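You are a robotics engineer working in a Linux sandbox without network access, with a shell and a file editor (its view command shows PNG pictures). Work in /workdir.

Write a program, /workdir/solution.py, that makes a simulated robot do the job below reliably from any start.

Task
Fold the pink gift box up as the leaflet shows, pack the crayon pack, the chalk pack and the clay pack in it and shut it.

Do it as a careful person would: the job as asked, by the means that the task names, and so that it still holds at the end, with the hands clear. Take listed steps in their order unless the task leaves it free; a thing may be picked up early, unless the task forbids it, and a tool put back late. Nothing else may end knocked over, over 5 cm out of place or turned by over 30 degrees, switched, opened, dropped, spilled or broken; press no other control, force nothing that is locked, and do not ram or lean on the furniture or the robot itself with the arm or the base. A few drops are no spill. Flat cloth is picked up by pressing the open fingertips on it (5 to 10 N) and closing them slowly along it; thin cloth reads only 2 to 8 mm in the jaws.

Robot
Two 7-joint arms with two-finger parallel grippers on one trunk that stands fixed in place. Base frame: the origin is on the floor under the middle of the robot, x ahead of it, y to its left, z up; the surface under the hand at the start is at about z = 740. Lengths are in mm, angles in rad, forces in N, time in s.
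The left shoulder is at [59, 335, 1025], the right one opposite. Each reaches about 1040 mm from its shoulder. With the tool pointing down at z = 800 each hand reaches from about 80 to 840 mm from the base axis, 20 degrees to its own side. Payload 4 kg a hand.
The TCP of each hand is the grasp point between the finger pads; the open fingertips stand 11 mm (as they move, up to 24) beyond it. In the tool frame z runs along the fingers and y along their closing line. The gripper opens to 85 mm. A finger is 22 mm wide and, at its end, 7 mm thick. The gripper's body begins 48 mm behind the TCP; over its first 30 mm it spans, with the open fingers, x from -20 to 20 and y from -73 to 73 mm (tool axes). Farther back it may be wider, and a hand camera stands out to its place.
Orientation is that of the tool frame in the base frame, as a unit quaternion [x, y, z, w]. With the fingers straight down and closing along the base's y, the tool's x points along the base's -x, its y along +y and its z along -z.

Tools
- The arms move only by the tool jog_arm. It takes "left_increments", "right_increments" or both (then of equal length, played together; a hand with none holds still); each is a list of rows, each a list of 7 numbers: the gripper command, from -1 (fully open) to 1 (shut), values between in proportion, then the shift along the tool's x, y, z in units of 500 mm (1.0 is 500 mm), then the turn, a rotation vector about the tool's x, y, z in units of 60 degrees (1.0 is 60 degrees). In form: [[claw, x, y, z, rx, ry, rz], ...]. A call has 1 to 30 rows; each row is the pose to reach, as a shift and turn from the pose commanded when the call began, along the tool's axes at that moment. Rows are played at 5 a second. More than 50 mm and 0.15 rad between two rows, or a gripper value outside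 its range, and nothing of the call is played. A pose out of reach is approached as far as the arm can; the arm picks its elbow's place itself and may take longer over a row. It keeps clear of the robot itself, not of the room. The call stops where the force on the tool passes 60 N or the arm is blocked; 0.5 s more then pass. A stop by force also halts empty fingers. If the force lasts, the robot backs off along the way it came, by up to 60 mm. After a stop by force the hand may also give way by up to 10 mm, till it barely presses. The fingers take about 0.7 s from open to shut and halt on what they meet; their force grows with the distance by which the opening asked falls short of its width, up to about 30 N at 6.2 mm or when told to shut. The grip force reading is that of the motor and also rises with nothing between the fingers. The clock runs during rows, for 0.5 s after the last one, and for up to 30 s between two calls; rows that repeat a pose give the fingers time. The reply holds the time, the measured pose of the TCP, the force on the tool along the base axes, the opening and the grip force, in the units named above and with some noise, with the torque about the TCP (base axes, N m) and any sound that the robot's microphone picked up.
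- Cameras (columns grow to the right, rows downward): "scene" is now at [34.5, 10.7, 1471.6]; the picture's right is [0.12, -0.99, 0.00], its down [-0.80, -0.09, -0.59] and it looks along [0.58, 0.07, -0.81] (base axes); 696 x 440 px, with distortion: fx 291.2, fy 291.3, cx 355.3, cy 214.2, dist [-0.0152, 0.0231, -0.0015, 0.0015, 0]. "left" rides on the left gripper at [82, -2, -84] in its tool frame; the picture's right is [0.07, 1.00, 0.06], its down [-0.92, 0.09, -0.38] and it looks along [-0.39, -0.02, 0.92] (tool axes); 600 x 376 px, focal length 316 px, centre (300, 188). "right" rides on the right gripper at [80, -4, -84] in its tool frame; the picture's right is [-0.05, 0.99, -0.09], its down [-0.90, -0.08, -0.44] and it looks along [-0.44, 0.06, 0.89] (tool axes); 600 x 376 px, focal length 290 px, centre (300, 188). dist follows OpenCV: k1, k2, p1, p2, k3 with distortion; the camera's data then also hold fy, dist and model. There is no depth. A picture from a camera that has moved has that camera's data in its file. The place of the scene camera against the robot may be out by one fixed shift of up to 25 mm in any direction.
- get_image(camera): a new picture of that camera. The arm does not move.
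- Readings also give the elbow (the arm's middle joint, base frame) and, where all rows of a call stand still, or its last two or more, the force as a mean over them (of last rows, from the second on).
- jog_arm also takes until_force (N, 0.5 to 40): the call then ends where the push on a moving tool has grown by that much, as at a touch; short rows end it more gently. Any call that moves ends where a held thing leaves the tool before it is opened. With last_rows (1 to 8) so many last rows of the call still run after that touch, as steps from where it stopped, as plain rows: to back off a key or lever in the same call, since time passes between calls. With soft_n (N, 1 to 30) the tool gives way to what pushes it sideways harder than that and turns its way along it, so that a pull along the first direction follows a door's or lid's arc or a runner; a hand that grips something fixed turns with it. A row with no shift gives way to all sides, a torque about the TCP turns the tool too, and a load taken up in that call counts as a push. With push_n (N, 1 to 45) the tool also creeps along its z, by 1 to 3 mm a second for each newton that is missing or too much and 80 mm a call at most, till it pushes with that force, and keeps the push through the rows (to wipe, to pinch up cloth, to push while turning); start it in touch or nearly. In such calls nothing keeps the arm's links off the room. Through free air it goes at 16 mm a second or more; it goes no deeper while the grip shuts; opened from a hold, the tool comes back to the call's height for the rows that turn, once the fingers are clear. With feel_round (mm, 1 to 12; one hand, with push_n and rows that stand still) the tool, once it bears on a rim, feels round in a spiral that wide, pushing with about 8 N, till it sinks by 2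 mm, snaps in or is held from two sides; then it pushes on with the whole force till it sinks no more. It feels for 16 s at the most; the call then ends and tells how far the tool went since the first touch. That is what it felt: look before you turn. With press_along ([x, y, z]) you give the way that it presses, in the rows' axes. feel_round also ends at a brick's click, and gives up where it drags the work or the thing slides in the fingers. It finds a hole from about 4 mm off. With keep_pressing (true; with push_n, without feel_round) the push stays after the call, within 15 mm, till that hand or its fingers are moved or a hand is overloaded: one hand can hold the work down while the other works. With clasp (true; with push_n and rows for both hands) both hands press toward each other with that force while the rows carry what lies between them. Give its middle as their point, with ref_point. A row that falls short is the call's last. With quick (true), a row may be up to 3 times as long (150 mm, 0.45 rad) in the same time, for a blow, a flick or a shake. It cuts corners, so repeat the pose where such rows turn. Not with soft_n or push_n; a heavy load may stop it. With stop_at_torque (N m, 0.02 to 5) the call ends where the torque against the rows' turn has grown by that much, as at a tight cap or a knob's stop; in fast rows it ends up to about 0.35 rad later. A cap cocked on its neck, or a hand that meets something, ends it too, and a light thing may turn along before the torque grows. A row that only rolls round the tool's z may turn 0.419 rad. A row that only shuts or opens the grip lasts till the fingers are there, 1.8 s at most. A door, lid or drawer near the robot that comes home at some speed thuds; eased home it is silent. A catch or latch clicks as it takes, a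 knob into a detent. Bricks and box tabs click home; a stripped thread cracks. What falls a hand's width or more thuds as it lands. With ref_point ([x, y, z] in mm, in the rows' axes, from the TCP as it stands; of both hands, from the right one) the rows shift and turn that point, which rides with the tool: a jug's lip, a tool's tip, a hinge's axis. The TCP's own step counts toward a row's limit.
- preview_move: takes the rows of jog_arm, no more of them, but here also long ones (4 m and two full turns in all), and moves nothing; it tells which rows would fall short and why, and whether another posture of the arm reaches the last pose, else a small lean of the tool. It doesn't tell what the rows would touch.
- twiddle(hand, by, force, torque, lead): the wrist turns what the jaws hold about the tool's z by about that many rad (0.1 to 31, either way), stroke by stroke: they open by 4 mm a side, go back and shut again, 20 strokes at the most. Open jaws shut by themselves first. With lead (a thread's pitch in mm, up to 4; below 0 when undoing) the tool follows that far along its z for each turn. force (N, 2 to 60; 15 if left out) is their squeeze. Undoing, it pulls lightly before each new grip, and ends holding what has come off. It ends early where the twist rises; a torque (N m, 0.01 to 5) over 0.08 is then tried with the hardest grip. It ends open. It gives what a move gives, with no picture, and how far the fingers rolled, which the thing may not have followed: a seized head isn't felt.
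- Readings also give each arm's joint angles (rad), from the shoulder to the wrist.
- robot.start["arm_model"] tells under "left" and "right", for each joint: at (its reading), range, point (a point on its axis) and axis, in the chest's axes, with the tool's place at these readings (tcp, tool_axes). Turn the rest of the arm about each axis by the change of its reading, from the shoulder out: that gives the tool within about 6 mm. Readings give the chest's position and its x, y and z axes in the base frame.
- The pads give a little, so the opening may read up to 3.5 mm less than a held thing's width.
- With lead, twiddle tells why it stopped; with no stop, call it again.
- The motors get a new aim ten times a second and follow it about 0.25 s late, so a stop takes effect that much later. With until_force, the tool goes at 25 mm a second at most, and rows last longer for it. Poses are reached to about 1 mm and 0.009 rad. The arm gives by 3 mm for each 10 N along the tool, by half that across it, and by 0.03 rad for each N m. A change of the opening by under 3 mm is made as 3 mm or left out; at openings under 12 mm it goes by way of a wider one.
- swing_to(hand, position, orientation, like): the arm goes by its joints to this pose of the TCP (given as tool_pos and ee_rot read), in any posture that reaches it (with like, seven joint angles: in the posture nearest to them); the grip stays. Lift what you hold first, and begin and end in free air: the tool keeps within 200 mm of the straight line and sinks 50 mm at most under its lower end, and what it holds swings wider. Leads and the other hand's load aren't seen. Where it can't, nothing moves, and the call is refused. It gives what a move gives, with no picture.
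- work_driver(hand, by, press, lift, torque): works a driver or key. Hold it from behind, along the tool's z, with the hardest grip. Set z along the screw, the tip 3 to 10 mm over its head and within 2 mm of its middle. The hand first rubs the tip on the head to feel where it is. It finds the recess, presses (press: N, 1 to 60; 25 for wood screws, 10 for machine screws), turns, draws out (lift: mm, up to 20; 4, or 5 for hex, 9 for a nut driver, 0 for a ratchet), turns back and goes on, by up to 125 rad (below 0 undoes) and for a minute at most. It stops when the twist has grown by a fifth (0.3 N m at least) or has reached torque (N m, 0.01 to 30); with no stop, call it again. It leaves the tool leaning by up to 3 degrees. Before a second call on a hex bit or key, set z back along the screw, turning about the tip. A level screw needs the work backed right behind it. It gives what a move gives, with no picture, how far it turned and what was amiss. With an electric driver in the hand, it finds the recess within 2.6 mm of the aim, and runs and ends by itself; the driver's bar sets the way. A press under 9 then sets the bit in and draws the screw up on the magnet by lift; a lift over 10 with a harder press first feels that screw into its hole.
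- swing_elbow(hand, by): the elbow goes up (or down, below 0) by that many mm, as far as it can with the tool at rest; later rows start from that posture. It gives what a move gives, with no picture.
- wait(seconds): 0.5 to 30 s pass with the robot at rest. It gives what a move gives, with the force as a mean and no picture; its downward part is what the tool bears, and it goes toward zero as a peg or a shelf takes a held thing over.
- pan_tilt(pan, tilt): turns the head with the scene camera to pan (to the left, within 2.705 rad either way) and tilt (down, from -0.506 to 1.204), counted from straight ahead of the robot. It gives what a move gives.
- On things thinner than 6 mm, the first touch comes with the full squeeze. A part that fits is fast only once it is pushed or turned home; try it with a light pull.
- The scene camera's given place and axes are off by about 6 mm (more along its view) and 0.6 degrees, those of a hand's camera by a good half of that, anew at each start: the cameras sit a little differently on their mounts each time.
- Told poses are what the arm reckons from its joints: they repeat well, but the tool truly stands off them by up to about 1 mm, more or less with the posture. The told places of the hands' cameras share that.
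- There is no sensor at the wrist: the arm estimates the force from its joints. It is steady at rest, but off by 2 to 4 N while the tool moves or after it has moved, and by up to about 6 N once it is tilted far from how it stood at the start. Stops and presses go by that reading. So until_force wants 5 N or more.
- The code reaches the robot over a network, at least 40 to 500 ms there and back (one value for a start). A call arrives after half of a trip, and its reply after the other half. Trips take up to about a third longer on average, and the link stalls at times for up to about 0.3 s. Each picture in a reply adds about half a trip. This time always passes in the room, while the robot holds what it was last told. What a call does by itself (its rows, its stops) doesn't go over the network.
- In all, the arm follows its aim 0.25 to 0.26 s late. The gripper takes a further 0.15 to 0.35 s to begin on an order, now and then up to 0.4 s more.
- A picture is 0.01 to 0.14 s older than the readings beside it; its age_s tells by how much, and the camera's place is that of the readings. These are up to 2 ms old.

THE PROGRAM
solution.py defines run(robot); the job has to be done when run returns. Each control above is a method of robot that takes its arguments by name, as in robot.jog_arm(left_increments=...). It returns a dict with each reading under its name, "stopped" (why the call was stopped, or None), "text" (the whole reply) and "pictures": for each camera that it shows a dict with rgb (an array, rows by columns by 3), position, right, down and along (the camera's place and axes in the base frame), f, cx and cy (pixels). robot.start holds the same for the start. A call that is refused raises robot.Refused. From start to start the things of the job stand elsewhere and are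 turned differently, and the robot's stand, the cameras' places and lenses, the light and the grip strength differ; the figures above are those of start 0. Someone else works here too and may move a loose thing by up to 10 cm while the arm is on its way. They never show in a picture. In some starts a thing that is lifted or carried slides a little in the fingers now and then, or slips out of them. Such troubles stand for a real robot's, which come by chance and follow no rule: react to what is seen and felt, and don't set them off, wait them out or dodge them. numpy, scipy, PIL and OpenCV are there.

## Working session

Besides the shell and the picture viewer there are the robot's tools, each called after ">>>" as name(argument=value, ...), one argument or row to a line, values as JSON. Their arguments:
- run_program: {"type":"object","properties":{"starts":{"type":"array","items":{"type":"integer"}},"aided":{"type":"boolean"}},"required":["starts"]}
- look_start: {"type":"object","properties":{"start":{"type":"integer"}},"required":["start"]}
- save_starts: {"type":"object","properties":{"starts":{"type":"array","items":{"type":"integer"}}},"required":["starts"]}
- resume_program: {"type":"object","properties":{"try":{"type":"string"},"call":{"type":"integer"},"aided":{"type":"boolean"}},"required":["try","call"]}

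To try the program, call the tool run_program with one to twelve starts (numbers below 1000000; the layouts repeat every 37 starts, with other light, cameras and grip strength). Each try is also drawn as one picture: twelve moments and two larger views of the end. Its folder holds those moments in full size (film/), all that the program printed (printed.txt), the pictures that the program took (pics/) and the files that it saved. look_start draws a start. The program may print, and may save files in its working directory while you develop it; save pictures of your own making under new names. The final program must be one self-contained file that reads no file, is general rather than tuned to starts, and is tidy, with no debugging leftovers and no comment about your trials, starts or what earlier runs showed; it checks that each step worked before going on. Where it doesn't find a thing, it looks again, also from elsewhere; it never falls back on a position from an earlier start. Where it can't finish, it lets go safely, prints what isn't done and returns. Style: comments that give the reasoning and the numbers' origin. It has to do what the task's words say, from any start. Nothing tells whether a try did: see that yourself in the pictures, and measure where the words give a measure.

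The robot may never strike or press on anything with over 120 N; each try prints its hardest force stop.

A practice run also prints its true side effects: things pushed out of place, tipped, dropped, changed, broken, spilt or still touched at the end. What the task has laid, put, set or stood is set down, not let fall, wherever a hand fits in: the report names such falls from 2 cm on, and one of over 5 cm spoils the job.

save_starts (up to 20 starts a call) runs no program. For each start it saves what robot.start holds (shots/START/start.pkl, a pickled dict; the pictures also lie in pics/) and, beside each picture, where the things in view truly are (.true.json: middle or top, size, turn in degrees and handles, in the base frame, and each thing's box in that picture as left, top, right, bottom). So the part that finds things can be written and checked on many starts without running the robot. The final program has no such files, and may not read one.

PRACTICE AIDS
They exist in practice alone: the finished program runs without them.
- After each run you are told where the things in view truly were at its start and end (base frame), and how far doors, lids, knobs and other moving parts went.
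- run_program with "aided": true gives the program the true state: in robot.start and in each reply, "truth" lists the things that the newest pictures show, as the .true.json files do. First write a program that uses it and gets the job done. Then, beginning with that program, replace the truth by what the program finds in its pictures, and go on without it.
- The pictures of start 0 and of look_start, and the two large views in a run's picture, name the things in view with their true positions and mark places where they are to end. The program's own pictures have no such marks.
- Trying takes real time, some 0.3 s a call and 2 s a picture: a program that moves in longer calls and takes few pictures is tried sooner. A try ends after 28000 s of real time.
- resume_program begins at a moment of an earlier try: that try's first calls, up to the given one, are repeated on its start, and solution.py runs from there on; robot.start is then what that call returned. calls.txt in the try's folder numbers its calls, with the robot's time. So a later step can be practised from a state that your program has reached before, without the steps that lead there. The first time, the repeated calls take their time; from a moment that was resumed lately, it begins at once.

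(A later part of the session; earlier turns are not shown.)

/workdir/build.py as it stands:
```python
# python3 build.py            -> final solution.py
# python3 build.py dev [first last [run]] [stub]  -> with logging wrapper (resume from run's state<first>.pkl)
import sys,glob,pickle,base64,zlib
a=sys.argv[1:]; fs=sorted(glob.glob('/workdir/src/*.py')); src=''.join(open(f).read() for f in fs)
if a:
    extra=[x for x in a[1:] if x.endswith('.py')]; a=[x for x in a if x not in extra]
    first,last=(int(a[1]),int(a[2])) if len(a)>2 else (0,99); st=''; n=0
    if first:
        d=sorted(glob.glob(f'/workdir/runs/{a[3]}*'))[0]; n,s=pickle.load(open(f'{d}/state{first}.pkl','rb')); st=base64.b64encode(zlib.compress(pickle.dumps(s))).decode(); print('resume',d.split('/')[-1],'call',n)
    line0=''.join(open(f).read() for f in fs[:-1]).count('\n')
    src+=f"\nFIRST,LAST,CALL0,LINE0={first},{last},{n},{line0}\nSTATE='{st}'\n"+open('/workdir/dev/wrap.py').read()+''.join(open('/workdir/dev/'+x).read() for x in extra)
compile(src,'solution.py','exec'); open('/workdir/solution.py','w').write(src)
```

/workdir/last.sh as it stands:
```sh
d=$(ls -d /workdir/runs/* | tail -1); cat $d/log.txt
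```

```bash
cd /workdir; sh last.sh | cut -c1-170
```

```text
== 8 roll_side 1 call 96
97 351s right_back_341/approach box-1,0,0 y0 t0 rfe=92 F=87 rbe=95 B=85 LT=55 lfe=89 lbe=88 |l 110,150,117 w0.0 |r -60,-41,21 F-1,0,5 w2.9 
98 356s roll_side392/right_back_342 B=87 LI=61 |l 100,150,120 w0.0 
99 358s look135/approach |l 25,190,200 w0.0 
100 358s look789/look136 get_image:left
  LOOK NOFIT 0.0,0.0,0.0 err 1.4,0.4,-0.4
  CHECK {'back': 89}
101 361s raise_curle375/approach box-1,-1,0 y0 t0 |l 2,210,106 w41.5 
102 368s roll_side393/raise_curle376 LO=73 |l 1,91,59 F-3,3,2 w41.5 
103 369s roll_side393/raise_curle376 LO=86 |l 1,77,52 F0,5,1 w42.0 
104 372s roll_side394 LI=76 LO=89 LT=70 lbe=89 |l 0,75,7 F-3,2,4 w42.0 
105 383s roll_side395 wait: LI=78 LT=68 B=86 
106 387s roll_side399 box-2,-1,0 y0 t0 LI=101 LT=78 |l 0,88,7 w12.4 |r -61,-41,20 w2.9 stopped in row 15 (left hand): the held thing left the tool; the commanded pose is 
107 388s roll_side399 box-2,-1,1 y0 t0 |l 1,90,7 w12.4 |r -60,-41,20 w2.9 
108 391s roll_side400 box-2,0,0 y0 t0 LT=80 |l 0,90,7 F-6,0,22 w9.2 
109 393s roll_side402 box-2,-1,0 y0 t0 LI=99 B=88 |l 0,90,7 w24.4 heard: click, click
110 396s roll_side403 |l 0,90,75 w0.0 
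111 397s press |l 0,90,74 w0.0 
112 399s press LT=86 LI=94 |l 1,89,62 F-7,0,24 w0.0 
113 400s press LT=88 LI=92 |l 1,89,62 F-7,0,28 w0.0 
114 401s roll_side411 |l 0,90,75 w0.0 
115 403s look135/approach |l 25,190,200 w0.0 
116 403s look789/look136 get_image:left
  LOOK moved -2.2,-1.2,0.1 err -0.4,-0.3,-0.1
== 9 roll_side -1 call 116
117 405s by_side_wal99/approach box0,0,0 y0 t0 |l -10,90,75 F-4,2,2 w25.9 
118 408s by_side_wal100/grip |l -10,90,34 F-3,0,7 w9.6 
119 410s let_go box1,0,0 y0 t0 |r -61,-81,77 w24.0 
120 416s raise_flat_358/approach box0,0,0 y0 t0 |r 2,-236,60 w0.0 
121 417s roll_side389/raise_flat_359 |r 3,-236,20 w0.0 
122 420s roll_side389/raise_flat_360 box1,2,10 y0 t12 |l -9,97,34 w9.6 
123 422s roll_side389/raise_flat_361 box1,2,11 y0 t12 |r 2,-204,20 w0.0 
124 424s roll_side389/raise_flat_362 box1,0,1 y0 t1 RI=6 RT=6 RO=12 |l -10,91,34 F-4,2,5 w9.6 
125 428s roll_side389/raise_flat_363 box1,0,0 y0 t0 RO=83 |r 0,-104,97 w0.0 
126 429s roll_side389/raise_flat_366 RO=85 |r 2,-123,80 w41.5 
127 433s roll_side389/raise_flat_368 box1,1,0 y0 t0 RT=81 RI=10 RO=90 |r 1,-78,52 w41.5 
128 436s roll_side394 box0,0,0 y0 t0 RI=48 RT=98 rbe=93 |r 0,-75,7 w42.0 
129 446s roll_side395 wait: rfe=90 rbe=91 
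130 452s roll_side399 RI=99 RT=80 rbe=90 |l -10,91,33 w9.6 |r 0,-90,7 w13.7 heard: click, click stopped in row 15 (right hand): the held thing left the tool; the commande
131 453s roll_side399 |l -10,90,33 w9.6 |r 0,-90,7 w13.7 stopped in row 1 (right hand): the held thing left the tool; the commanded pose is now the
132 455s roll_side399 |l -9,90,33 F-4,0,5 w9.6 |r 1,-91,6 w13.7 
133 457s roll_side400 |r 0,-90,6 F-3,-2,14 w9.2 
134 459s roll_side402 |r 0,-91,6 w24.0 
135 462s roll_side403 |l -10,90,33 w9.6 |r 0,-91,74 w0.0 
136 463s press |r 1,-91,73 w0.0 
137 465s press RT=83 RI=96 |r 1,-90,61 F-3,-3,17 w0.0 
138 466s press RT=87 RI=92 |r 1,-90,61 F-4,-5,23 w0.0 
139 467s press RT=90 RI=90 rbe=91 |r 1,-90,61 F-4,-6,26 w0.0 
140 468s roll_side411 box-1,0,0 y0 t0 rbe=90 |r 1,-91,74 w0.0 
141 470s look135/approach box1,0,0 y0 t0 F=89 B=89 |r 25,-191,199 w0.0 
142 470s look789/look136 get_image:right
  LOOK moved 1.5,0.3,-0.1 err 1.0,0.1,-0.3
END
```

```bash
cd /workdir && python3 build.py dev && nproc
```

```text
2
```

>>> run_program(
  starts=[6,7,8,9,10,11,13,18,21,22,24,99],
  aided=true,
)

```text
start 6: the program ran to its end; ended at 693 s after 255 calls; force stops 0; side effects: none; picture: runs/061_start6/film.png
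truly, at the start (base frame, mm): pink gift box middle [356.0, 196.0, 742.0], turned -66.0 degrees; crayon pack middle [456.0, -51.0, 756.0], turned 14.0 degrees; pink gift box inside top [359.0, 198.0, 743.0], turned -66.0 degrees; chalk pack middle [480.0, -161.0, 757.0], turned -146.0 degrees; clay pack middle [548.0, -199.0, 756.0], turned -121.0 degrees; pink gift box lid middle [510.0, 266.0, 742.0], turned to -0.0 degrees (shut 90.0, open 0.0); pink gift box back wall middle [434.0, 232.0, 742.0], turned to -0.0 degrees (shut 90.0, open 0.0); pink gift box right lid wing middle [553.0, 172.0, 742.0], turned to 0.0 degrees (shut 90.0, open 0.0); gift board middle [492.0, -134.0, 743.0], turned -153.0 degrees; pink gift box right back ear middle [480.0, 126.0, 742.0], turned to 0.0 degrees (shut 90.0, open 0.0); pink gift box tuck flap middle [583.0, 299.0, 742.0], turned to -0.0 degrees (shut 90.0, open 0.0); pink gift box left lid wing middle [468.0, 361.0, 742.0], turned to 0.0 degrees (shut 90.0, open 0.0); pink gift box right outer wall middle [406.0, 85.0, 742.0], turned to -0.0 degrees (shut 90.0, open 0.0); pink gift box left back ear middle [385.0, 336.0, 742.0], turned to 0.0 degrees (shut 90.0, open 0.0); pink gift box right wall top middle [419.0, 55.0, 742.0], turned to 0.0 degrees (shut 90.0, open 0.0); pink gift box right inner wall middle [432.0, 26.0, 742.0], turned to 0.0 degrees (shut 90.0, open 0.0)
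truly, at the end (base frame, mm): pink gift box middle [449.0, 233.0, 742.0], turned -89.0 degrees; crayon pack middle [451.0, 286.0, 753.0], turned 1.0 degrees; pink gift box inside top [453.0, 233.0, 743.0], turned -89.0 degrees; chalk pack middle [450.0, 185.0, 755.0], turned 179.0 degrees; clay pack middle [450.0, 233.0, 753.0], turned 0.0 degrees; pink gift box left wall top middle [447.0, 324.0, 800.0], turned to 91.4 degrees (shut 90.0, open 0.0); pink gift box left lid wing middle [448.0, 315.0, 776.0], turned to 92.1 degrees (shut 90.0, open 0.0); pink gift box left outer wall middle [447.0, 327.0, 771.0], turned to 89.5 degrees (shut 90.0, open 0.0); pink gift box left inner wall middle [447.0, 320.0, 771.0], turned to 87.9 degrees (shut 90.0, open 0.0); pink gift box lid middle [450.0, 233.0, 798.0], turned to 91.3 degrees (shut 90.0, open 0.0); pink gift box front wall middle [392.0, 232.0, 771.0], turned to 89.3 degrees (shut 90.0, open 0.0); pink gift box tuck flap middle [395.0, 232.0, 770.0], turned to 88.2 degrees (shut 90.0, open 0.0); pink gift box back wall middle [505.0, 235.0, 771.0], turned to 91.0 degrees (shut 90.0, open 0.0); pink gift box right wall top middle [451.0, 143.0, 800.0], turned to 92.8 degrees (shut 90.0, open 0.0); pink gift box right lid wing middle [451.0, 153.0, 777.0], turned to 94.3 degrees (shut 90.0, open 0.0); pink gift box right inner wall middle [451.0, 147.0, 771.0], turned to 86.5 degrees (shut 90.0, open 0.0)
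truly, parts that move: pink gift box lid turns from 90 (shut) to 0 (open) degrees: -0 at the start, -6.1 to 91.3 on the way, 91.3 at the end; pink gift box back wall turns from 90 (shut) to 0 (open) degrees: -0 at the start, -0 to 147.9 on the way, 91 at the end; pink gift box right lid wing turns from 90 (shut) to 0 (open) degrees: 0 at the start, 0 to 158.1 on the way, 94.3 at the end; pink gift box right back ear turns from 90 (shut) to 0 (open) degrees: 0 at the start, -27.8 to 159.4 on the way, 89.5 at the end; pink gift box tuck flap turns from 90 (shut) to 0 (open) degrees: -0 at the start, -0 to 105.1 on the way, 88.2 at the end; pink gift box left lid wing turns from 90 (shut) to 0 (open) degrees: 0 at the start, 0 to 155.5 on the way, 92.1 at the end; pink gift box right outer wall turns from 90 (shut) to 0 (open) degrees: -0 at the start, -0 to 90.5 on the way, 89.5 at the end; pink gift box left back ear turns from 90 (shut) to 0 (open) degrees: 0 at the start, -27.8 to 157.1 on the way, 89.5 at the end
The box is folded, packed and shut.

start 7: the program ran to its end; ended at 665 s after 274 calls; force stops 0; side effects: none; picture: runs/061_start7/film.png
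truly, at the start (base frame, mm): pink gift box middle [411.0, 126.0, 746.0], turned -60.0 degrees; crayon pack middle [591.0, -141.0, 759.0], turned -156.0 degrees; pink gift box inside top [414.0, 128.0, 748.0], turned -60.0 degrees; chalk pack middle [688.0, -128.0, 761.0], turned 107.0 degrees; clay pack middle [519.0, -173.0, 760.0], turned -56.0 degrees; red paint bottle middle [454.0, -398.0, 808.0], turned 141.0 degrees; gift board middle [604.0, -152.0, 747.0], turned 112.0 degrees; orange paint bottle middle [741.0, -320.0, 808.0], turned -142.0 degrees; pink gift box right inner wall middle [503.0, -37.0, 746.0], turned to 0.0 degrees (shut 90.0, open 0.0); pink gift box back wall middle [485.0, 168.0, 746.0], turned to -0.0 degrees (shut 90.0, open 0.0); pink gift box left back ear middle [428.0, 267.0, 746.0], turned to 0.0 degrees (shut 90.0, open 0.0); pink gift box left outer wall middle [351.0, 232.0, 746.0], turned to -0.0 degrees (shut 90.0, open 0.0); pink gift box right wall top middle [487.0, -9.0, 746.0], turned to 0.0 degrees (shut 90.0, open 0.0); pink gift box front wall middle [337.0, 84.0, 746.0], turned to 0.0 degrees (shut 90.0, open 0.0); pink gift box left wall top middle [335.0, 260.0, 746.0], turned to 0.0 degrees (shut 90.0, open 0.0); pink gift box lid middle [558.0, 209.0, 746.0], turned to -0.0 degrees (shut 90.0, open 0.0)
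truly, at the end (base frame, mm): pink gift box middle [472.0, 150.0, 746.0], turned -87.0 degrees; crayon pack middle [468.0, 205.0, 756.0], turned -176.0 degrees; pink gift box inside top [476.0, 151.0, 748.0], turned -87.0 degrees; chalk pack middle [469.0, 152.0, 758.0], turned -175.0 degrees; clay pack middle [474.0, 100.0, 758.0], turned 2.0 degrees; pink gift box left wall top middle [467.0, 240.0, 804.0], turned to 89.8 degrees (shut 90.0, open 0.0); pink gift box left lid wing middle [468.0, 231.0, 781.0], turned to 93.6 degrees (shut 90.0, open 0.0); pink gift box left outer wall middle [467.0, 244.0, 775.0], turned to 89.5 degrees (shut 90.0, open 0.0); pink gift box left inner wall middle [467.0, 237.0, 776.0], turned to 89.5 degrees (shut 90.0, open 0.0); pink gift box lid middle [472.0, 150.0, 802.0], turned to 91.3 degrees (shut 90.0, open 0.0); pink gift box front wall middle [415.0, 147.0, 775.0], turned to 89.3 degrees (shut 90.0, open 0.0); pink gift box tuck flap middle [418.0, 148.0, 774.0], turned to 88.3 degrees (shut 90.0, open 0.0); pink gift box back wall middle [528.0, 153.0, 775.0], turned to 91.0 degrees (shut 90.0, open 0.0); pink gift box right wall top middle [476.0, 60.0, 804.0], turned to 92.7 degrees (shut 90.0, open 0.0); pink gift box right lid wing middle [476.0, 69.0, 781.0], turned to 92.7 degrees (shut 90.0, open 0.0); pink gift box right inner wall middle [476.0, 64.0, 775.0], turned to 86.6 degrees (shut 90.0, open 0.0)
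truly, parts that move: pink gift box right inner wall turns from 90 (shut) to 0 (open) degrees: 0 at the start, 0 to 110 on the way, 86.6 at the end; pink gift box back wall turns from 90 (shut) to 0 (open) degrees: -0 at the start, -0 to 143.4 on the way, 91 at the end; pink gift box left back ear turns from 90 (shut) to 0 (open) degrees: 0 at the start, -29.7 to 156.3 on the way, 89.5 at the end; pink gift box left outer wall turns from 90 (shut) to 0 (open) degrees: -0 at the start, -0 to 90.5 on the way, 89.5 at the end; pink gift box right wall top turns from 90 (shut) to 0 (open) degrees: 0 at the start, 0 to 98.6 on the way, 92.7 at the end; pink gift box front wall turns from 90 (shut) to 0 (open) degrees: 0 at the start, -7.3 to 139.6 on the way, 89.3 at the end; pink gift box left wall top turns from 90 (shut) to 0 (open) degrees: 0 at the start, -0.6 to 97.9 on the way, 89.8 at the end; pink gift box lid turns from 90 (shut) to 0 (open) degrees: -0 at the start, -6.3 to 91.3 on the way, 91.3 at the end
The box is folded, packed and shut.

start 8: the program ran to its end; ended at 676 s after 342 calls; force stops 0; side effects: none; picture: runs/061_start8/film.png
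truly, at the start (base frame, mm): pink gift box middle [344.0, 165.0, 737.0], turned -70.0 degrees; crayon pack middle [439.0, -135.0, 750.0], turned 145.0 degrees; pink gift box inside top [348.0, 166.0, 738.0], turned -70.0 degrees; chalk pack middle [389.0, -171.0, 752.0], turned 141.0 degrees; clay pack middle [520.0, -111.0, 752.0], turned 124.0 degrees; gift board middle [452.0, -143.0, 738.0], turned 112.0 degrees; pink gift box lid middle [503.0, 222.0, 737.0], turned to -0.0 degrees (shut 90.0, open 0.0); pink gift box left lid wing middle [470.0, 319.0, 737.0], turned to 0.0 degrees (shut 90.0, open 0.0); pink gift box back wall middle [424.0, 194.0, 737.0], turned to -0.0 degrees (shut 90.0, open 0.0); pink gift box left back ear middle [385.0, 301.0, 737.0], turned to 0.0 degrees (shut 90.0, open 0.0); pink gift box tuck flap middle [579.0, 249.0, 737.0], turned to -0.0 degrees (shut 90.0, open 0.0); pink gift box right lid wing middle [539.0, 125.0, 737.0], turned to 0.0 degrees (shut 90.0, open 0.0); pink gift box right inner wall middle [406.0, -11.0, 737.0], turned to 0.0 degrees (shut 90.0, open 0.0); pink gift box left outer wall middle [303.0, 280.0, 737.0], turned to -0.0 degrees (shut 90.0, open 0.0); pink gift box right back ear middle [462.0, 85.0, 737.0], turned to 0.0 degrees (shut 90.0, open 0.0); box leaflet middle [795.0, -131.0, 868.0], turned -97.0 degrees
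truly, at the end (base frame, mm): pink gift box middle [474.0, 213.0, 737.0], turned -93.0 degrees; crayon pack middle [472.0, 163.0, 747.0], turned 176.0 degrees; pink gift box inside top [478.0, 213.0, 738.0], turned -93.0 degrees; chalk pack middle [397.0, -159.0, 761.0], turned 136.0 degrees; clay pack middle [477.0, 266.0, 748.0], turned 178.0 degrees; pink gift box left lid wing middle [536.0, 313.0, 851.0], turned to 1.4 degrees (shut 90.0, open 0.0); pink gift box left wall top middle [479.0, 303.0, 795.0], turned to 92.7 degrees (shut 90.0, open 0.0); pink gift box tuck flap middle [530.0, 210.0, 930.0], turned to -0.0 degrees (shut 90.0, open 0.0); pink gift box left outer wall middle [479.0, 306.0, 766.0], turned to 89.5 degrees (shut 90.0, open 0.0); pink gift box left inner wall middle [478.0, 299.0, 766.0], turned to 86.6 degrees (shut 90.0, open 0.0); pink gift box lid middle [531.0, 210.0, 850.0], turned to 0.7 degrees (shut 90.0, open 0.0); pink gift box front wall middle [417.0, 216.0, 765.0], turned to 89.5 degrees (shut 90.0, open 0.0); pink gift box back wall middle [531.0, 210.0, 766.0], turned to 89.5 degrees (shut 90.0, open 0.0); gift board middle [452.0, -143.0, 738.0], turned 112.0 degrees; pink gift box right lid wing middle [525.0, 107.0, 851.0], turned to 1.3 degrees (shut 90.0, open 0.0); pink gift box right wall top middle [469.0, 123.0, 795.0], turned to 91.2 degrees (shut 90.0, open 0.0)
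truly, parts that move: pink gift box lid turns from 90 (shut) to 0 (open) degrees: -0 at the start, -0 to 1.4 on the way, 0.7 at the end; pink gift box left lid wing turns from 90 (shut) to 0 (open) degrees: 0 at the start, 0 to 1.5 on the way, 1.4 at the end; pink gift box back wall turns from 90 (shut) to 0 (open) degrees: -0 at the start, -0 to 148.1 on the way, 89.5 at the end; pink gift box left back ear turns from 90 (shut) to 0 (open) degrees: 0 at the start, -27.8 to 155.1 on the way, 89.5 at the end; pink gift box tuck flap turns from 90 (shut) to 0 (open) degrees: -0 at the start, -0 to -0 on the way, -0 at the end; pink gift box right lid wing turns from 90 (shut) to 0 (open) degrees: 0 at the start, 0 to 1.5 on the way, 1.3 at the end; pink gift box right inner wall turns from 90 (shut) to 0 (open) degrees: 0 at the start, 0 to 109.3 on the way, 88.1 at the end; pink gift box left outer wall turns from 90 (shut) to 0 (open) degrees: -0 at the start, -0 to 90.6 on the way, 89.5 at the end
Trying again: the chalk pack is nowhere to be seen.
Trying again: the chalk pack is nowhere to be seen.
Trying again: the chalk pack is nowhere to be seen.
Stopped: the chalk pack is nowhere to be seen. Not done: put the third pack in, fold the left wing, fold the right wing, fold the tuck flap, shut the lid.

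start 9: the program ran to its end; ended at 681 s after 271 calls; force stops 0; side effects: none; picture: runs/061_start9/film.png
truly, at the start (base frame, mm): pink gift box middle [441.0, 50.0, 731.0], turned -53.0 degrees; crayon pack middle [416.0, -256.0, 745.0], turned 14.0 degrees; pink gift box inside top [444.0, 53.0, 733.0], turned -53.0 degrees; chalk pack middle [477.0, -313.0, 746.0], turned -168.0 degrees; clay pack middle [554.0, -356.0, 745.0], turned 67.0 degrees; gift board middle [489.0, -308.0, 733.0], turned -126.0 degrees; pink gift box front wall middle [374.0, -1.0, 731.0], turned to 0.0 degrees (shut 90.0, open 0.0); pink gift box left front ear middle [305.0, 91.0, 731.0], turned to -0.0 degrees (shut 90.0, open 0.0); pink gift box left outer wall middle [367.0, 148.0, 731.0], turned to -0.0 degrees (shut 90.0, open 0.0); pink gift box right front ear middle [444.0, -92.0, 731.0], turned to -0.0 degrees (shut 90.0, open 0.0); pink gift box left wall top middle [347.0, 173.0, 731.0], turned to 0.0 degrees (shut 90.0, open 0.0); pink gift box back wall middle [509.0, 103.0, 731.0], turned to -0.0 degrees (shut 90.0, open 0.0); pink gift box right outer wall middle [516.0, -47.0, 731.0], turned to -0.0 degrees (shut 90.0, open 0.0); pink gift box left back ear middle [438.0, 193.0, 731.0], turned to 0.0 degrees (shut 90.0, open 0.0); pink gift box left inner wall middle [328.0, 199.0, 731.0], turned to 0.0 degrees (shut 90.0, open 0.0); pink gift box right wall top middle [535.0, -73.0, 731.0], turned to 0.0 degrees (shut 90.0, open 0.0)
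truly, at the end (base frame, mm): pink gift box middle [478.0, 150.0, 731.0], turned -90.0 degrees; crayon pack middle [477.0, 202.0, 742.0], turned 2.0 degrees; pink gift box inside top [482.0, 150.0, 733.0], turned -90.0 degrees; chalk pack middle [478.0, 99.0, 743.0], turned 180.0 degrees; clay pack middle [479.0, 148.0, 742.0], turned -179.0 degrees; pink gift box left wall top middle [478.0, 240.0, 790.0], turned to 85.8 degrees (shut 90.0, open 0.0); pink gift box left lid wing middle [478.0, 231.0, 766.0], turned to 93.4 degrees (shut 90.0, open 0.0); pink gift box left outer wall middle [477.0, 244.0, 761.0], turned to 89.5 degrees (shut 90.0, open 0.0); pink gift box left inner wall middle [478.0, 236.0, 761.0], turned to 93.4 degrees (shut 90.0, open 0.0); pink gift box lid middle [479.0, 150.0, 787.0], turned to 91.5 degrees (shut 90.0, open 0.0); pink gift box front wall middle [421.0, 150.0, 760.0], turned to 89.4 degrees (shut 90.0, open 0.0); pink gift box tuck flap middle [425.0, 150.0, 759.0], turned to 88.0 degrees (shut 90.0, open 0.0); pink gift box back wall middle [534.0, 151.0, 761.0], turned to 90.9 degrees (shut 90.0, open 0.0); pink gift box right wall top middle [479.0, 60.0, 789.0], turned to 94.6 degrees (shut 90.0, open 0.0); pink gift box right lid wing middle [480.0, 70.0, 766.0], turned to 95.1 degrees (shut 90.0, open 0.0); pink gift box right inner wall middle [479.0, 64.0, 760.0], turned to 84.7 degrees (shut 90.0, open 0.0)
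truly, parts that move: pink gift box front wall turns from 90 (shut) to 0 (open) degrees: 0 at the start, -6 to 139.5 on the way, 89.4 at the end; pink gift box left front ear turns from 90 (shut) to 0 (open) degrees: -0 at the start, -6.7 to 158.5 on the way, 89.6 at the end; pink gift box left outer wall turns from 90 (shut) to 0 (open) degrees: -0 at the start, -0.2 to 90.5 on the way, 89.5 at the end; pink gift box right front ear turns from 90 (shut) to 0 (open) degrees: -0 at the start, -6.7 to 157.8 on the way, 89.5 at the end; pink gift box left wall top turns from 90 (shut) to 0 (open) degrees: 0 at the start, -0.6 to 97.8 on the way, 85.8 at the end; pink gift box back wall turns from 90 (shut) to 0 (open) degrees: -0 at the start, -0 to 148.1 on the way, 90.9 at the end; pink gift box right outer wall turns from 90 (shut) to 0 (open) degrees: -0 at the start, -0 to 90.5 on the way, 89.5 at the end; pink gift box left back ear turns from 90 (shut) to 0 (open) degrees: 0 at the start, -28.3 to 155.3 on the way, 89.5 at the end
The box is folded, packed and shut.

start 10: the program ran to its end; ended at 689 s after 256 calls; force stops 0; side effects: none; picture: runs/061_start10/film.png
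truly, at the start (base frame, mm): pink gift box middle [445.0, 259.0, 745.0], turned -104.0 degrees; crayon pack middle [555.0, -167.0, 759.0], turned 65.0 degrees; pink gift box inside top [449.0, 258.0, 747.0], turned -104.0 degrees; chalk pack middle [605.0, -82.0, 761.0], turned 157.0 degrees; clay pack middle [651.0, 0.0, 760.0], turned 5.0 degrees; gift board middle [618.0, -96.0, 747.0], turned -30.0 degrees; pink gift box back wall middle [528.0, 239.0, 745.0], turned to -0.0 degrees (shut 90.0, open 0.0); pink gift box left outer wall middle [474.0, 378.0, 745.0], turned to -0.0 degrees (shut 90.0, open 0.0); pink gift box front wall middle [362.0, 279.0, 745.0], turned to 0.0 degrees (shut 90.0, open 0.0); pink gift box left back ear middle [554.0, 350.0, 745.0], turned to 0.0 degrees (shut 90.0, open 0.0); pink gift box left wall top middle [481.0, 409.0, 745.0], turned to 0.0 degrees (shut 90.0, open 0.0); pink gift box left front ear middle [390.0, 390.0, 745.0], turned to -0.0 degrees (shut 90.0, open 0.0); pink gift box right outer wall middle [416.0, 140.0, 745.0], turned to -0.0 degrees (shut 90.0, open 0.0); pink gift box lid middle [610.0, 219.0, 745.0], turned to -0.0 degrees (shut 90.0, open 0.0); pink gift box right back ear middle [500.0, 127.0, 745.0], turned to 0.0 degrees (shut 90.0, open 0.0); pink gift box left inner wall middle [489.0, 440.0, 745.0], turned to 0.0 degrees (shut 90.0, open 0.0)
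truly, at the end (base frame, mm): pink gift box middle [448.0, 200.0, 745.0], turned -81.0 degrees; crayon pack middle [455.0, 151.0, 756.0], turned -173.0 degrees; pink gift box inside top [452.0, 200.0, 747.0], turned -81.0 degrees; chalk pack middle [448.0, 205.0, 757.0], turned -171.0 degrees; clay pack middle [441.0, 253.0, 757.0], turned 10.0 degrees; pink gift box left wall top middle [435.0, 289.0, 803.0], turned to 90.8 degrees (shut 90.0, open 0.0); pink gift box left lid wing middle [437.0, 279.0, 780.0], turned to 94.9 degrees (shut 90.0, open 0.0); pink gift box left outer wall middle [435.0, 292.0, 774.0], turned to 89.5 degrees (shut 90.0, open 0.0); pink gift box left inner wall middle [436.0, 285.0, 775.0], turned to 88.5 degrees (shut 90.0, open 0.0); pink gift box lid middle [449.0, 200.0, 801.0], turned to 91.3 degrees (shut 90.0, open 0.0); pink gift box front wall middle [392.0, 191.0, 774.0], turned to 89.3 degrees (shut 90.0, open 0.0); pink gift box tuck flap middle [395.0, 192.0, 773.0], turned to 88.3 degrees (shut 90.0, open 0.0); pink gift box back wall middle [504.0, 208.0, 774.0], turned to 91.0 degrees (shut 90.0, open 0.0); pink gift box right wall top middle [462.0, 110.0, 803.0], turned to 92.0 degrees (shut 90.0, open 0.0); pink gift box right lid wing middle [461.0, 120.0, 780.0], turned to 92.9 degrees (shut 90.0, open 0.0); pink gift box right inner wall middle [461.0, 114.0, 774.0], turned to 87.3 degrees (shut 90.0, open 0.0)
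truly, parts that move: pink gift box back wall turns from 90 (shut) to 0 (open) degrees: -0 at the start, -0 to 141.1 on the way, 91 at the end; pink gift box left outer wall turns from 90 (shut) to 0 (open) degrees: -0 at the start, -0 to 90.6 on the way, 89.5 at the end; pink gift box front wall turns from 90 (shut) to 0 (open) degrees: 0 at the start, -15.8 to 139.5 on the way, 89.3 at the end; pink gift box left back ear turns from 90 (shut) to 0 (open) degrees: 0 at the start, -27.8 to 159.5 on the way, 89.5 at the end; pink gift box left wall top turns from 90 (shut) to 0 (open) degrees: 0 at the start, -0.6 to 98 on the way, 90.8 at the end; pink gift box left front ear turns from 90 (shut) to 0 (open) degrees: -0 at the start, -6.7 to 161.6 on the way, 89.5 at the end; pink gift box right outer wall turns from 90 (shut) to 0 (open) degrees: -0 at the start, -0 to 90.5 on the way, 89.5 at the end; pink gift box lid turns from 90 (shut) to 0 (open) degrees: -0 at the start, -6.5 to 91.3 on the way, 91.3 at the end
The box is folded, packed and shut.

start 11: the program ran to its end; ended at 739 s after 279 calls; force stops 0; side effects: none; picture: runs/061_start11/film.png
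truly, at the start (base frame, mm): pink gift box middle [534.0, 250.0, 732.0], turned -47.0 degrees; crayon pack middle [577.0, -165.0, 746.0], turned -156.0 degrees; pink gift box inside top [537.0, 253.0, 734.0], turned -47.0 degrees; chalk pack middle [582.0, -250.0, 748.0], turned -61.0 degrees; clay pack middle [520.0, -99.0, 748.0], turned -120.0 degrees; pink gift box front wall middle [472.0, 192.0, 732.0], turned to 0.0 degrees (shut 90.0, open 0.0); pink gift box left front ear middle [395.0, 277.0, 732.0], turned to -0.0 degrees (shut 90.0, open 0.0); pink gift box left outer wall middle [451.0, 340.0, 732.0], turned to -0.0 degrees (shut 90.0, open 0.0); pink gift box left wall top middle [429.0, 364.0, 732.0], turned to -0.0 degrees (shut 90.0, open 0.0); pink gift box back wall middle [597.0, 309.0, 732.0], turned to -0.0 degrees (shut 90.0, open 0.0); pink gift box left back ear middle [518.0, 392.0, 732.0], turned to 0.0 degrees (shut 90.0, open 0.0); pink gift box left inner wall middle [407.0, 387.0, 732.0], turned to 0.0 degrees (shut 90.0, open 0.0); gift board middle [564.0, -166.0, 734.0], turned 16.0 degrees; pink gift box right front ear middle [551.0, 109.0, 732.0], turned to -0.0 degrees (shut 90.0, open 0.0); pink gift box right outer wall middle [618.0, 161.0, 732.0], turned to -0.0 degrees (shut 90.0, open 0.0); pink gift box right back ear middle [674.0, 224.0, 732.0], turned to 0.0 degrees (shut 90.0, open 0.0)
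truly, at the end (base frame, mm): pink gift box middle [475.0, 217.0, 732.0], turned -91.0 degrees; crayon pack middle [476.0, 219.0, 742.0], turned 179.0 degrees; pink gift box inside top [479.0, 217.0, 734.0], turned -91.0 degrees; chalk pack middle [476.0, 164.0, 744.0], turned -2.0 degrees; clay pack middle [477.0, 271.0, 744.0], turned -180.0 degrees; pink gift box left wall top middle [476.0, 307.0, 790.0], turned to 92.0 degrees (shut 90.0, open 0.0); pink gift box left lid wing middle [476.0, 297.0, 767.0], turned to 94.1 degrees (shut 90.0, open 0.0); pink gift box left outer wall middle [476.0, 310.0, 762.0], turned to 89.5 degrees (shut 90.0, open 0.0); pink gift box left inner wall middle [476.0, 303.0, 762.0], turned to 87.3 degrees (shut 90.0, open 0.0); pink gift box lid middle [475.0, 217.0, 788.0], turned to 91.5 degrees (shut 90.0, open 0.0); pink gift box front wall middle [418.0, 217.0, 761.0], turned to 89.5 degrees (shut 90.0, open 0.0); pink gift box tuck flap middle [421.0, 217.0, 760.0], turned to 88.1 degrees (shut 90.0, open 0.0); pink gift box back wall middle [531.0, 216.0, 762.0], turned to 90.9 degrees (shut 90.0, open 0.0); pink gift box right wall top middle [474.0, 127.0, 790.0], turned to 93.4 degrees (shut 90.0, open 0.0); pink gift box right lid wing middle [474.0, 136.0, 767.0], turned to 94.2 degrees (shut 90.0, open 0.0); pink gift box right inner wall middle [474.0, 130.0, 761.0], turned to 85.9 degrees (shut 90.0, open 0.0)
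truly, parts that move: pink gift box front wall turns from 90 (shut) to 0 (open) degrees: 0 at the start, -8.2 to 139.5 on the way, 89.5 at the end; pink gift box left front ear turns from 90 (shut) to 0 (open) degrees: -0 at the start, -6.7 to 159.7 on the way, 89.6 at the end; pink gift box left outer wall turns from 90 (shut) to 0 (open) degrees: -0 at the start, -0.1 to 90.5 on the way, 89.5 at the end; pink gift box left wall top turns from 90 (shut) to 0 (open) degrees: -0 at the start, -0.6 to 97.9 on the way, 92 at the end; pink gift box back wall turns from 90 (shut) to 0 (open) degrees: -0 at the start, -0 to 140.9 on the way, 90.9 at the end; pink gift box left back ear turns from 90 (shut) to 0 (open) degrees: 0 at the start, -27.9 to 157.8 on the way, 89.5 at the end; pink gift box left inner wall turns from 90 (shut) to 0 (open) degrees: 0 at the start, 0 to 98.9 on the way, 87.3 at the end; pink gift box right front ear turns from 90 (shut) to 0 (open) degrees: -0 at the start, -6.7 to 158 on the way, 89.5 at the end
The box is folded, packed and shut.

start 13: the program ran to its end; ended at 667 s after 272 calls; force stops 0; side effects: none; picture: runs/061_start13/film.png
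truly, at the start (base frame, mm): pink gift box middle [397.0, 180.0, 734.0], turned -109.0 degrees; crayon pack middle [494.0, -92.0, 747.0], turned 96.0 degrees; pink gift box inside top [401.0, 179.0, 735.0], turned -109.0 degrees; chalk pack middle [552.0, -151.0, 750.0], turned 49.0 degrees; clay pack middle [630.0, -181.0, 748.0], turned -131.0 degrees; gift board middle [569.0, -147.0, 735.0], turned -118.0 degrees; pink gift box left back ear middle [514.0, 262.0, 734.0], turned to 0.0 degrees (shut 90.0, open 0.0); plastic cup middle [519.0, -380.0, 782.0], turned 156.0 degrees; pink gift box back wall middle [478.0, 153.0, 734.0], turned to -0.0 degrees (shut 90.0, open 0.0); pink gift box left lid wing middle [592.0, 223.0, 734.0], turned to 0.0 degrees (shut 90.0, open 0.0); pink gift box left outer wall middle [437.0, 296.0, 734.0], turned to -0.0 degrees (shut 90.0, open 0.0); pink gift box lid middle [558.0, 125.0, 734.0], turned to -0.0 degrees (shut 90.0, open 0.0); pink gift box left wall top middle [447.0, 327.0, 734.0], turned to 0.0 degrees (shut 90.0, open 0.0); pink gift box left inner wall middle [458.0, 357.0, 734.0], turned to 0.0 degrees (shut 90.0, open 0.0); pink gift box left front ear middle [355.0, 316.0, 734.0], turned to -0.0 degrees (shut 90.0, open 0.0); pink gift box tuck flap middle [633.0, 99.0, 734.0], turned to -0.0 degrees (shut 90.0, open 0.0)
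truly, at the end (base frame, mm): pink gift box middle [472.0, 231.0, 734.0], turned -88.0 degrees; crayon pack middle [474.0, 180.0, 744.0], turned -179.0 degrees; pink gift box inside top [476.0, 231.0, 735.0], turned -88.0 degrees; chalk pack middle [471.0, 235.0, 747.0], turned 3.0 degrees; clay pack middle [472.0, 286.0, 745.0], turned -177.0 degrees; pink gift box left wall top middle [468.0, 321.0, 792.0], turned to 89.4 degrees (shut 90.0, open 0.0); pink gift box left lid wing middle [469.0, 312.0, 768.0], turned to 93.0 degrees (shut 90.0, open 0.0); pink gift box left outer wall middle [468.0, 324.0, 763.0], turned to 89.5 degrees (shut 90.0, open 0.0); pink gift box left inner wall middle [469.0, 317.0, 763.0], turned to 89.9 degrees (shut 90.0, open 0.0); pink gift box lid middle [473.0, 231.0, 790.0], turned to 91.4 degrees (shut 90.0, open 0.0); pink gift box front wall middle [415.0, 228.0, 763.0], turned to 89.4 degrees (shut 90.0, open 0.0); pink gift box tuck flap middle [418.0, 229.0, 762.0], turned to 88.1 degrees (shut 90.0, open 0.0); pink gift box back wall middle [528.0, 233.0, 763.0], turned to 90.9 degrees (shut 90.0, open 0.0); pink gift box right wall top middle [476.0, 141.0, 792.0], turned to 91.9 degrees (shut 90.0, open 0.0); pink gift box right lid wing middle [476.0, 150.0, 768.0], turned to 92.3 degrees (shut 90.0, open 0.0); pink gift box right inner wall middle [476.0, 144.0, 763.0], turned to 87.4 degrees (shut 90.0, open 0.0)
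truly, parts that move: pink gift box left back ear turns from 90 (shut) to 0 (open) degrees: 0 at the start, -29.6 to 154.3 on the way, 89.5 at the end; pink gift box back wall turns from 90 (shut) to 0 (open) degrees: -0 at the start, -0 to 141 on the way, 90.9 at the end; pink gift box left lid wing turns from 90 (shut) to 0 (open) degrees: 0 at the start, 0 to 156.6 on the way, 93 at the end; pink gift box left outer wall turns from 90 (shut) to 0 (open) degrees: -0 at the start, -0 to 90.5 on the way, 89.5 at the end; pink gift box lid turns from 90 (shut) to 0 (open) degrees: -0 at the start, -6.7 to 91.4 on the way, 91.4 at the end; pink gift box left wall top turns from 90 (shut) to 0 (open) degrees: 0 at the start, -0.6 to 97.8 on the way, 89.4 at the end; pink gift box left inner wall turns from 90 (shut) to 0 (open) degrees: 0 at the start, 0 to 106.4 on the way, 89.9 at the end; pink gift box left front ear turns from 90 (shut) to 0 (open) degrees: -0 at the start, -5.8 to 164.9 on the way, 89.5 at the end
The box is folded, packed and shut.

start 18: the program ran to its end; ended at 783 s after 308 calls; force stops 0; side effects: none; picture: runs/061_start18/film.png
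truly, at the start (base frame, mm): pink gift box middle [407.0, 236.0, 748.0], turned -97.0 degrees; crayon pack middle [474.0, -4.0, 761.0], turned 34.0 degrees; pink gift box inside top [411.0, 236.0, 749.0], turned -97.0 degrees; chalk pack middle [488.0, -78.0, 762.0], turned 26.0 degrees; clay pack middle [534.0, -157.0, 762.0], turned -31.0 degrees; pink gift box left back ear middle [505.0, 340.0, 748.0], turned to 0.0 degrees (shut 90.0, open 0.0); pink gift box back wall middle [492.0, 226.0, 748.0], turned to -0.0 degrees (shut 90.0, open 0.0); pink gift box left outer wall middle [422.0, 358.0, 748.0], turned to -0.0 degrees (shut 90.0, open 0.0); pink gift box left lid wing middle [589.0, 318.0, 748.0], turned to 0.0 degrees (shut 90.0, open 0.0); pink gift box left wall top middle [426.0, 390.0, 748.0], turned to 0.0 degrees (shut 90.0, open 0.0); pink gift box lid middle [576.0, 216.0, 748.0], turned to -0.0 degrees (shut 90.0, open 0.0); pink gift box left inner wall middle [430.0, 421.0, 748.0], turned to 0.0 degrees (shut 90.0, open 0.0); pink gift box left front ear middle [337.0, 360.0, 748.0], turned to -0.0 degrees (shut 90.0, open 0.0); pink gift box front wall middle [323.0, 246.0, 748.0], turned to 0.0 degrees (shut 90.0, open 0.0); pink gift box tuck flap middle [655.0, 206.0, 748.0], turned to -0.0 degrees (shut 90.0, open 0.0); pink gift box right back ear middle [477.0, 112.0, 748.0], turned to 0.0 degrees (shut 90.0, open 0.0)
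truly, at the end (base frame, mm): pink gift box middle [424.0, 234.0, 748.0], turned -105.0 degrees; crayon pack middle [412.0, 188.0, 758.0], turned -17.0 degrees; pink gift box inside top [428.0, 233.0, 749.0], turned -105.0 degrees; chalk pack middle [426.0, 238.0, 760.0], turned -16.0 degrees; clay pack middle [440.0, 286.0, 760.0], turned -15.0 degrees; pink gift box left wall top middle [448.0, 321.0, 806.0], turned to 88.4 degrees (shut 90.0, open 0.0); pink gift box left lid wing middle [446.0, 312.0, 782.0], turned to 92.6 degrees (shut 90.0, open 0.0); pink gift box left outer wall middle [449.0, 325.0, 777.0], turned to 89.5 degrees (shut 90.0, open 0.0); pink gift box left inner wall middle [447.0, 318.0, 777.0], turned to 90.9 degrees (shut 90.0, open 0.0); pink gift box lid middle [425.0, 234.0, 803.0], turned to 91.5 degrees (shut 90.0, open 0.0); pink gift box front wall middle [369.0, 250.0, 776.0], turned to 89.5 degrees (shut 90.0, open 0.0); pink gift box tuck flap middle [372.0, 249.0, 776.0], turned to 88.0 degrees (shut 90.0, open 0.0); pink gift box back wall middle [478.0, 220.0, 777.0], turned to 90.9 degrees (shut 90.0, open 0.0); pink gift box right wall top middle [400.0, 147.0, 806.0], turned to 91.1 degrees (shut 90.0, open 0.0); pink gift box right lid wing middle [403.0, 157.0, 782.0], turned to 94.6 degrees (shut 90.0, open 0.0); pink gift box right inner wall middle [401.0, 151.0, 777.0], turned to 88.2 degrees (shut 90.0, open 0.0)
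truly, parts that move: pink gift box left back ear turns from 90 (shut) to 0 (open) degrees: 0 at the start, -27.8 to 155.9 on the way, 89.5 at the end; pink gift box back wall turns from 90 (shut) to 0 (open) degrees: -0 at the start, -0 to 143.5 on the way, 90.9 at the end; pink gift box left outer wall turns from 90 (shut) to 0 (open) degrees: -0 at the start, -0 to 90.5 on the way, 89.5 at the end; pink gift box left lid wing turns from 90 (shut) to 0 (open) degrees: 0 at the start, 0 to 157.5 on the way, 92.6 at the end; pink gift box left wall top turns from 90 (shut) to 0 (open) degrees: 0 at the start, -0.6 to 97.9 on the way, 88.4 at the end; pink gift box lid turns from 90 (shut) to 0 (open) degrees: -0 at the start, -6.7 to 91.5 on the way, 91.5 at the end; pink gift box left inner wall turns from 90 (shut) to 0 (open) degrees: 0 at the start, 0 to 109.2 on the way, 90.9 at the end; pink gift box left front ear turns from 90 (shut) to 0 (open) degrees: -0 at the start, -6.7 to 162.4 on the way, 89.5 at the end
The box is folded, packed and shut.

start 21: the program ran to its end; ended at 647 s after 262 calls; force stops 0; side effects: none; picture: runs/061_start21/film.png
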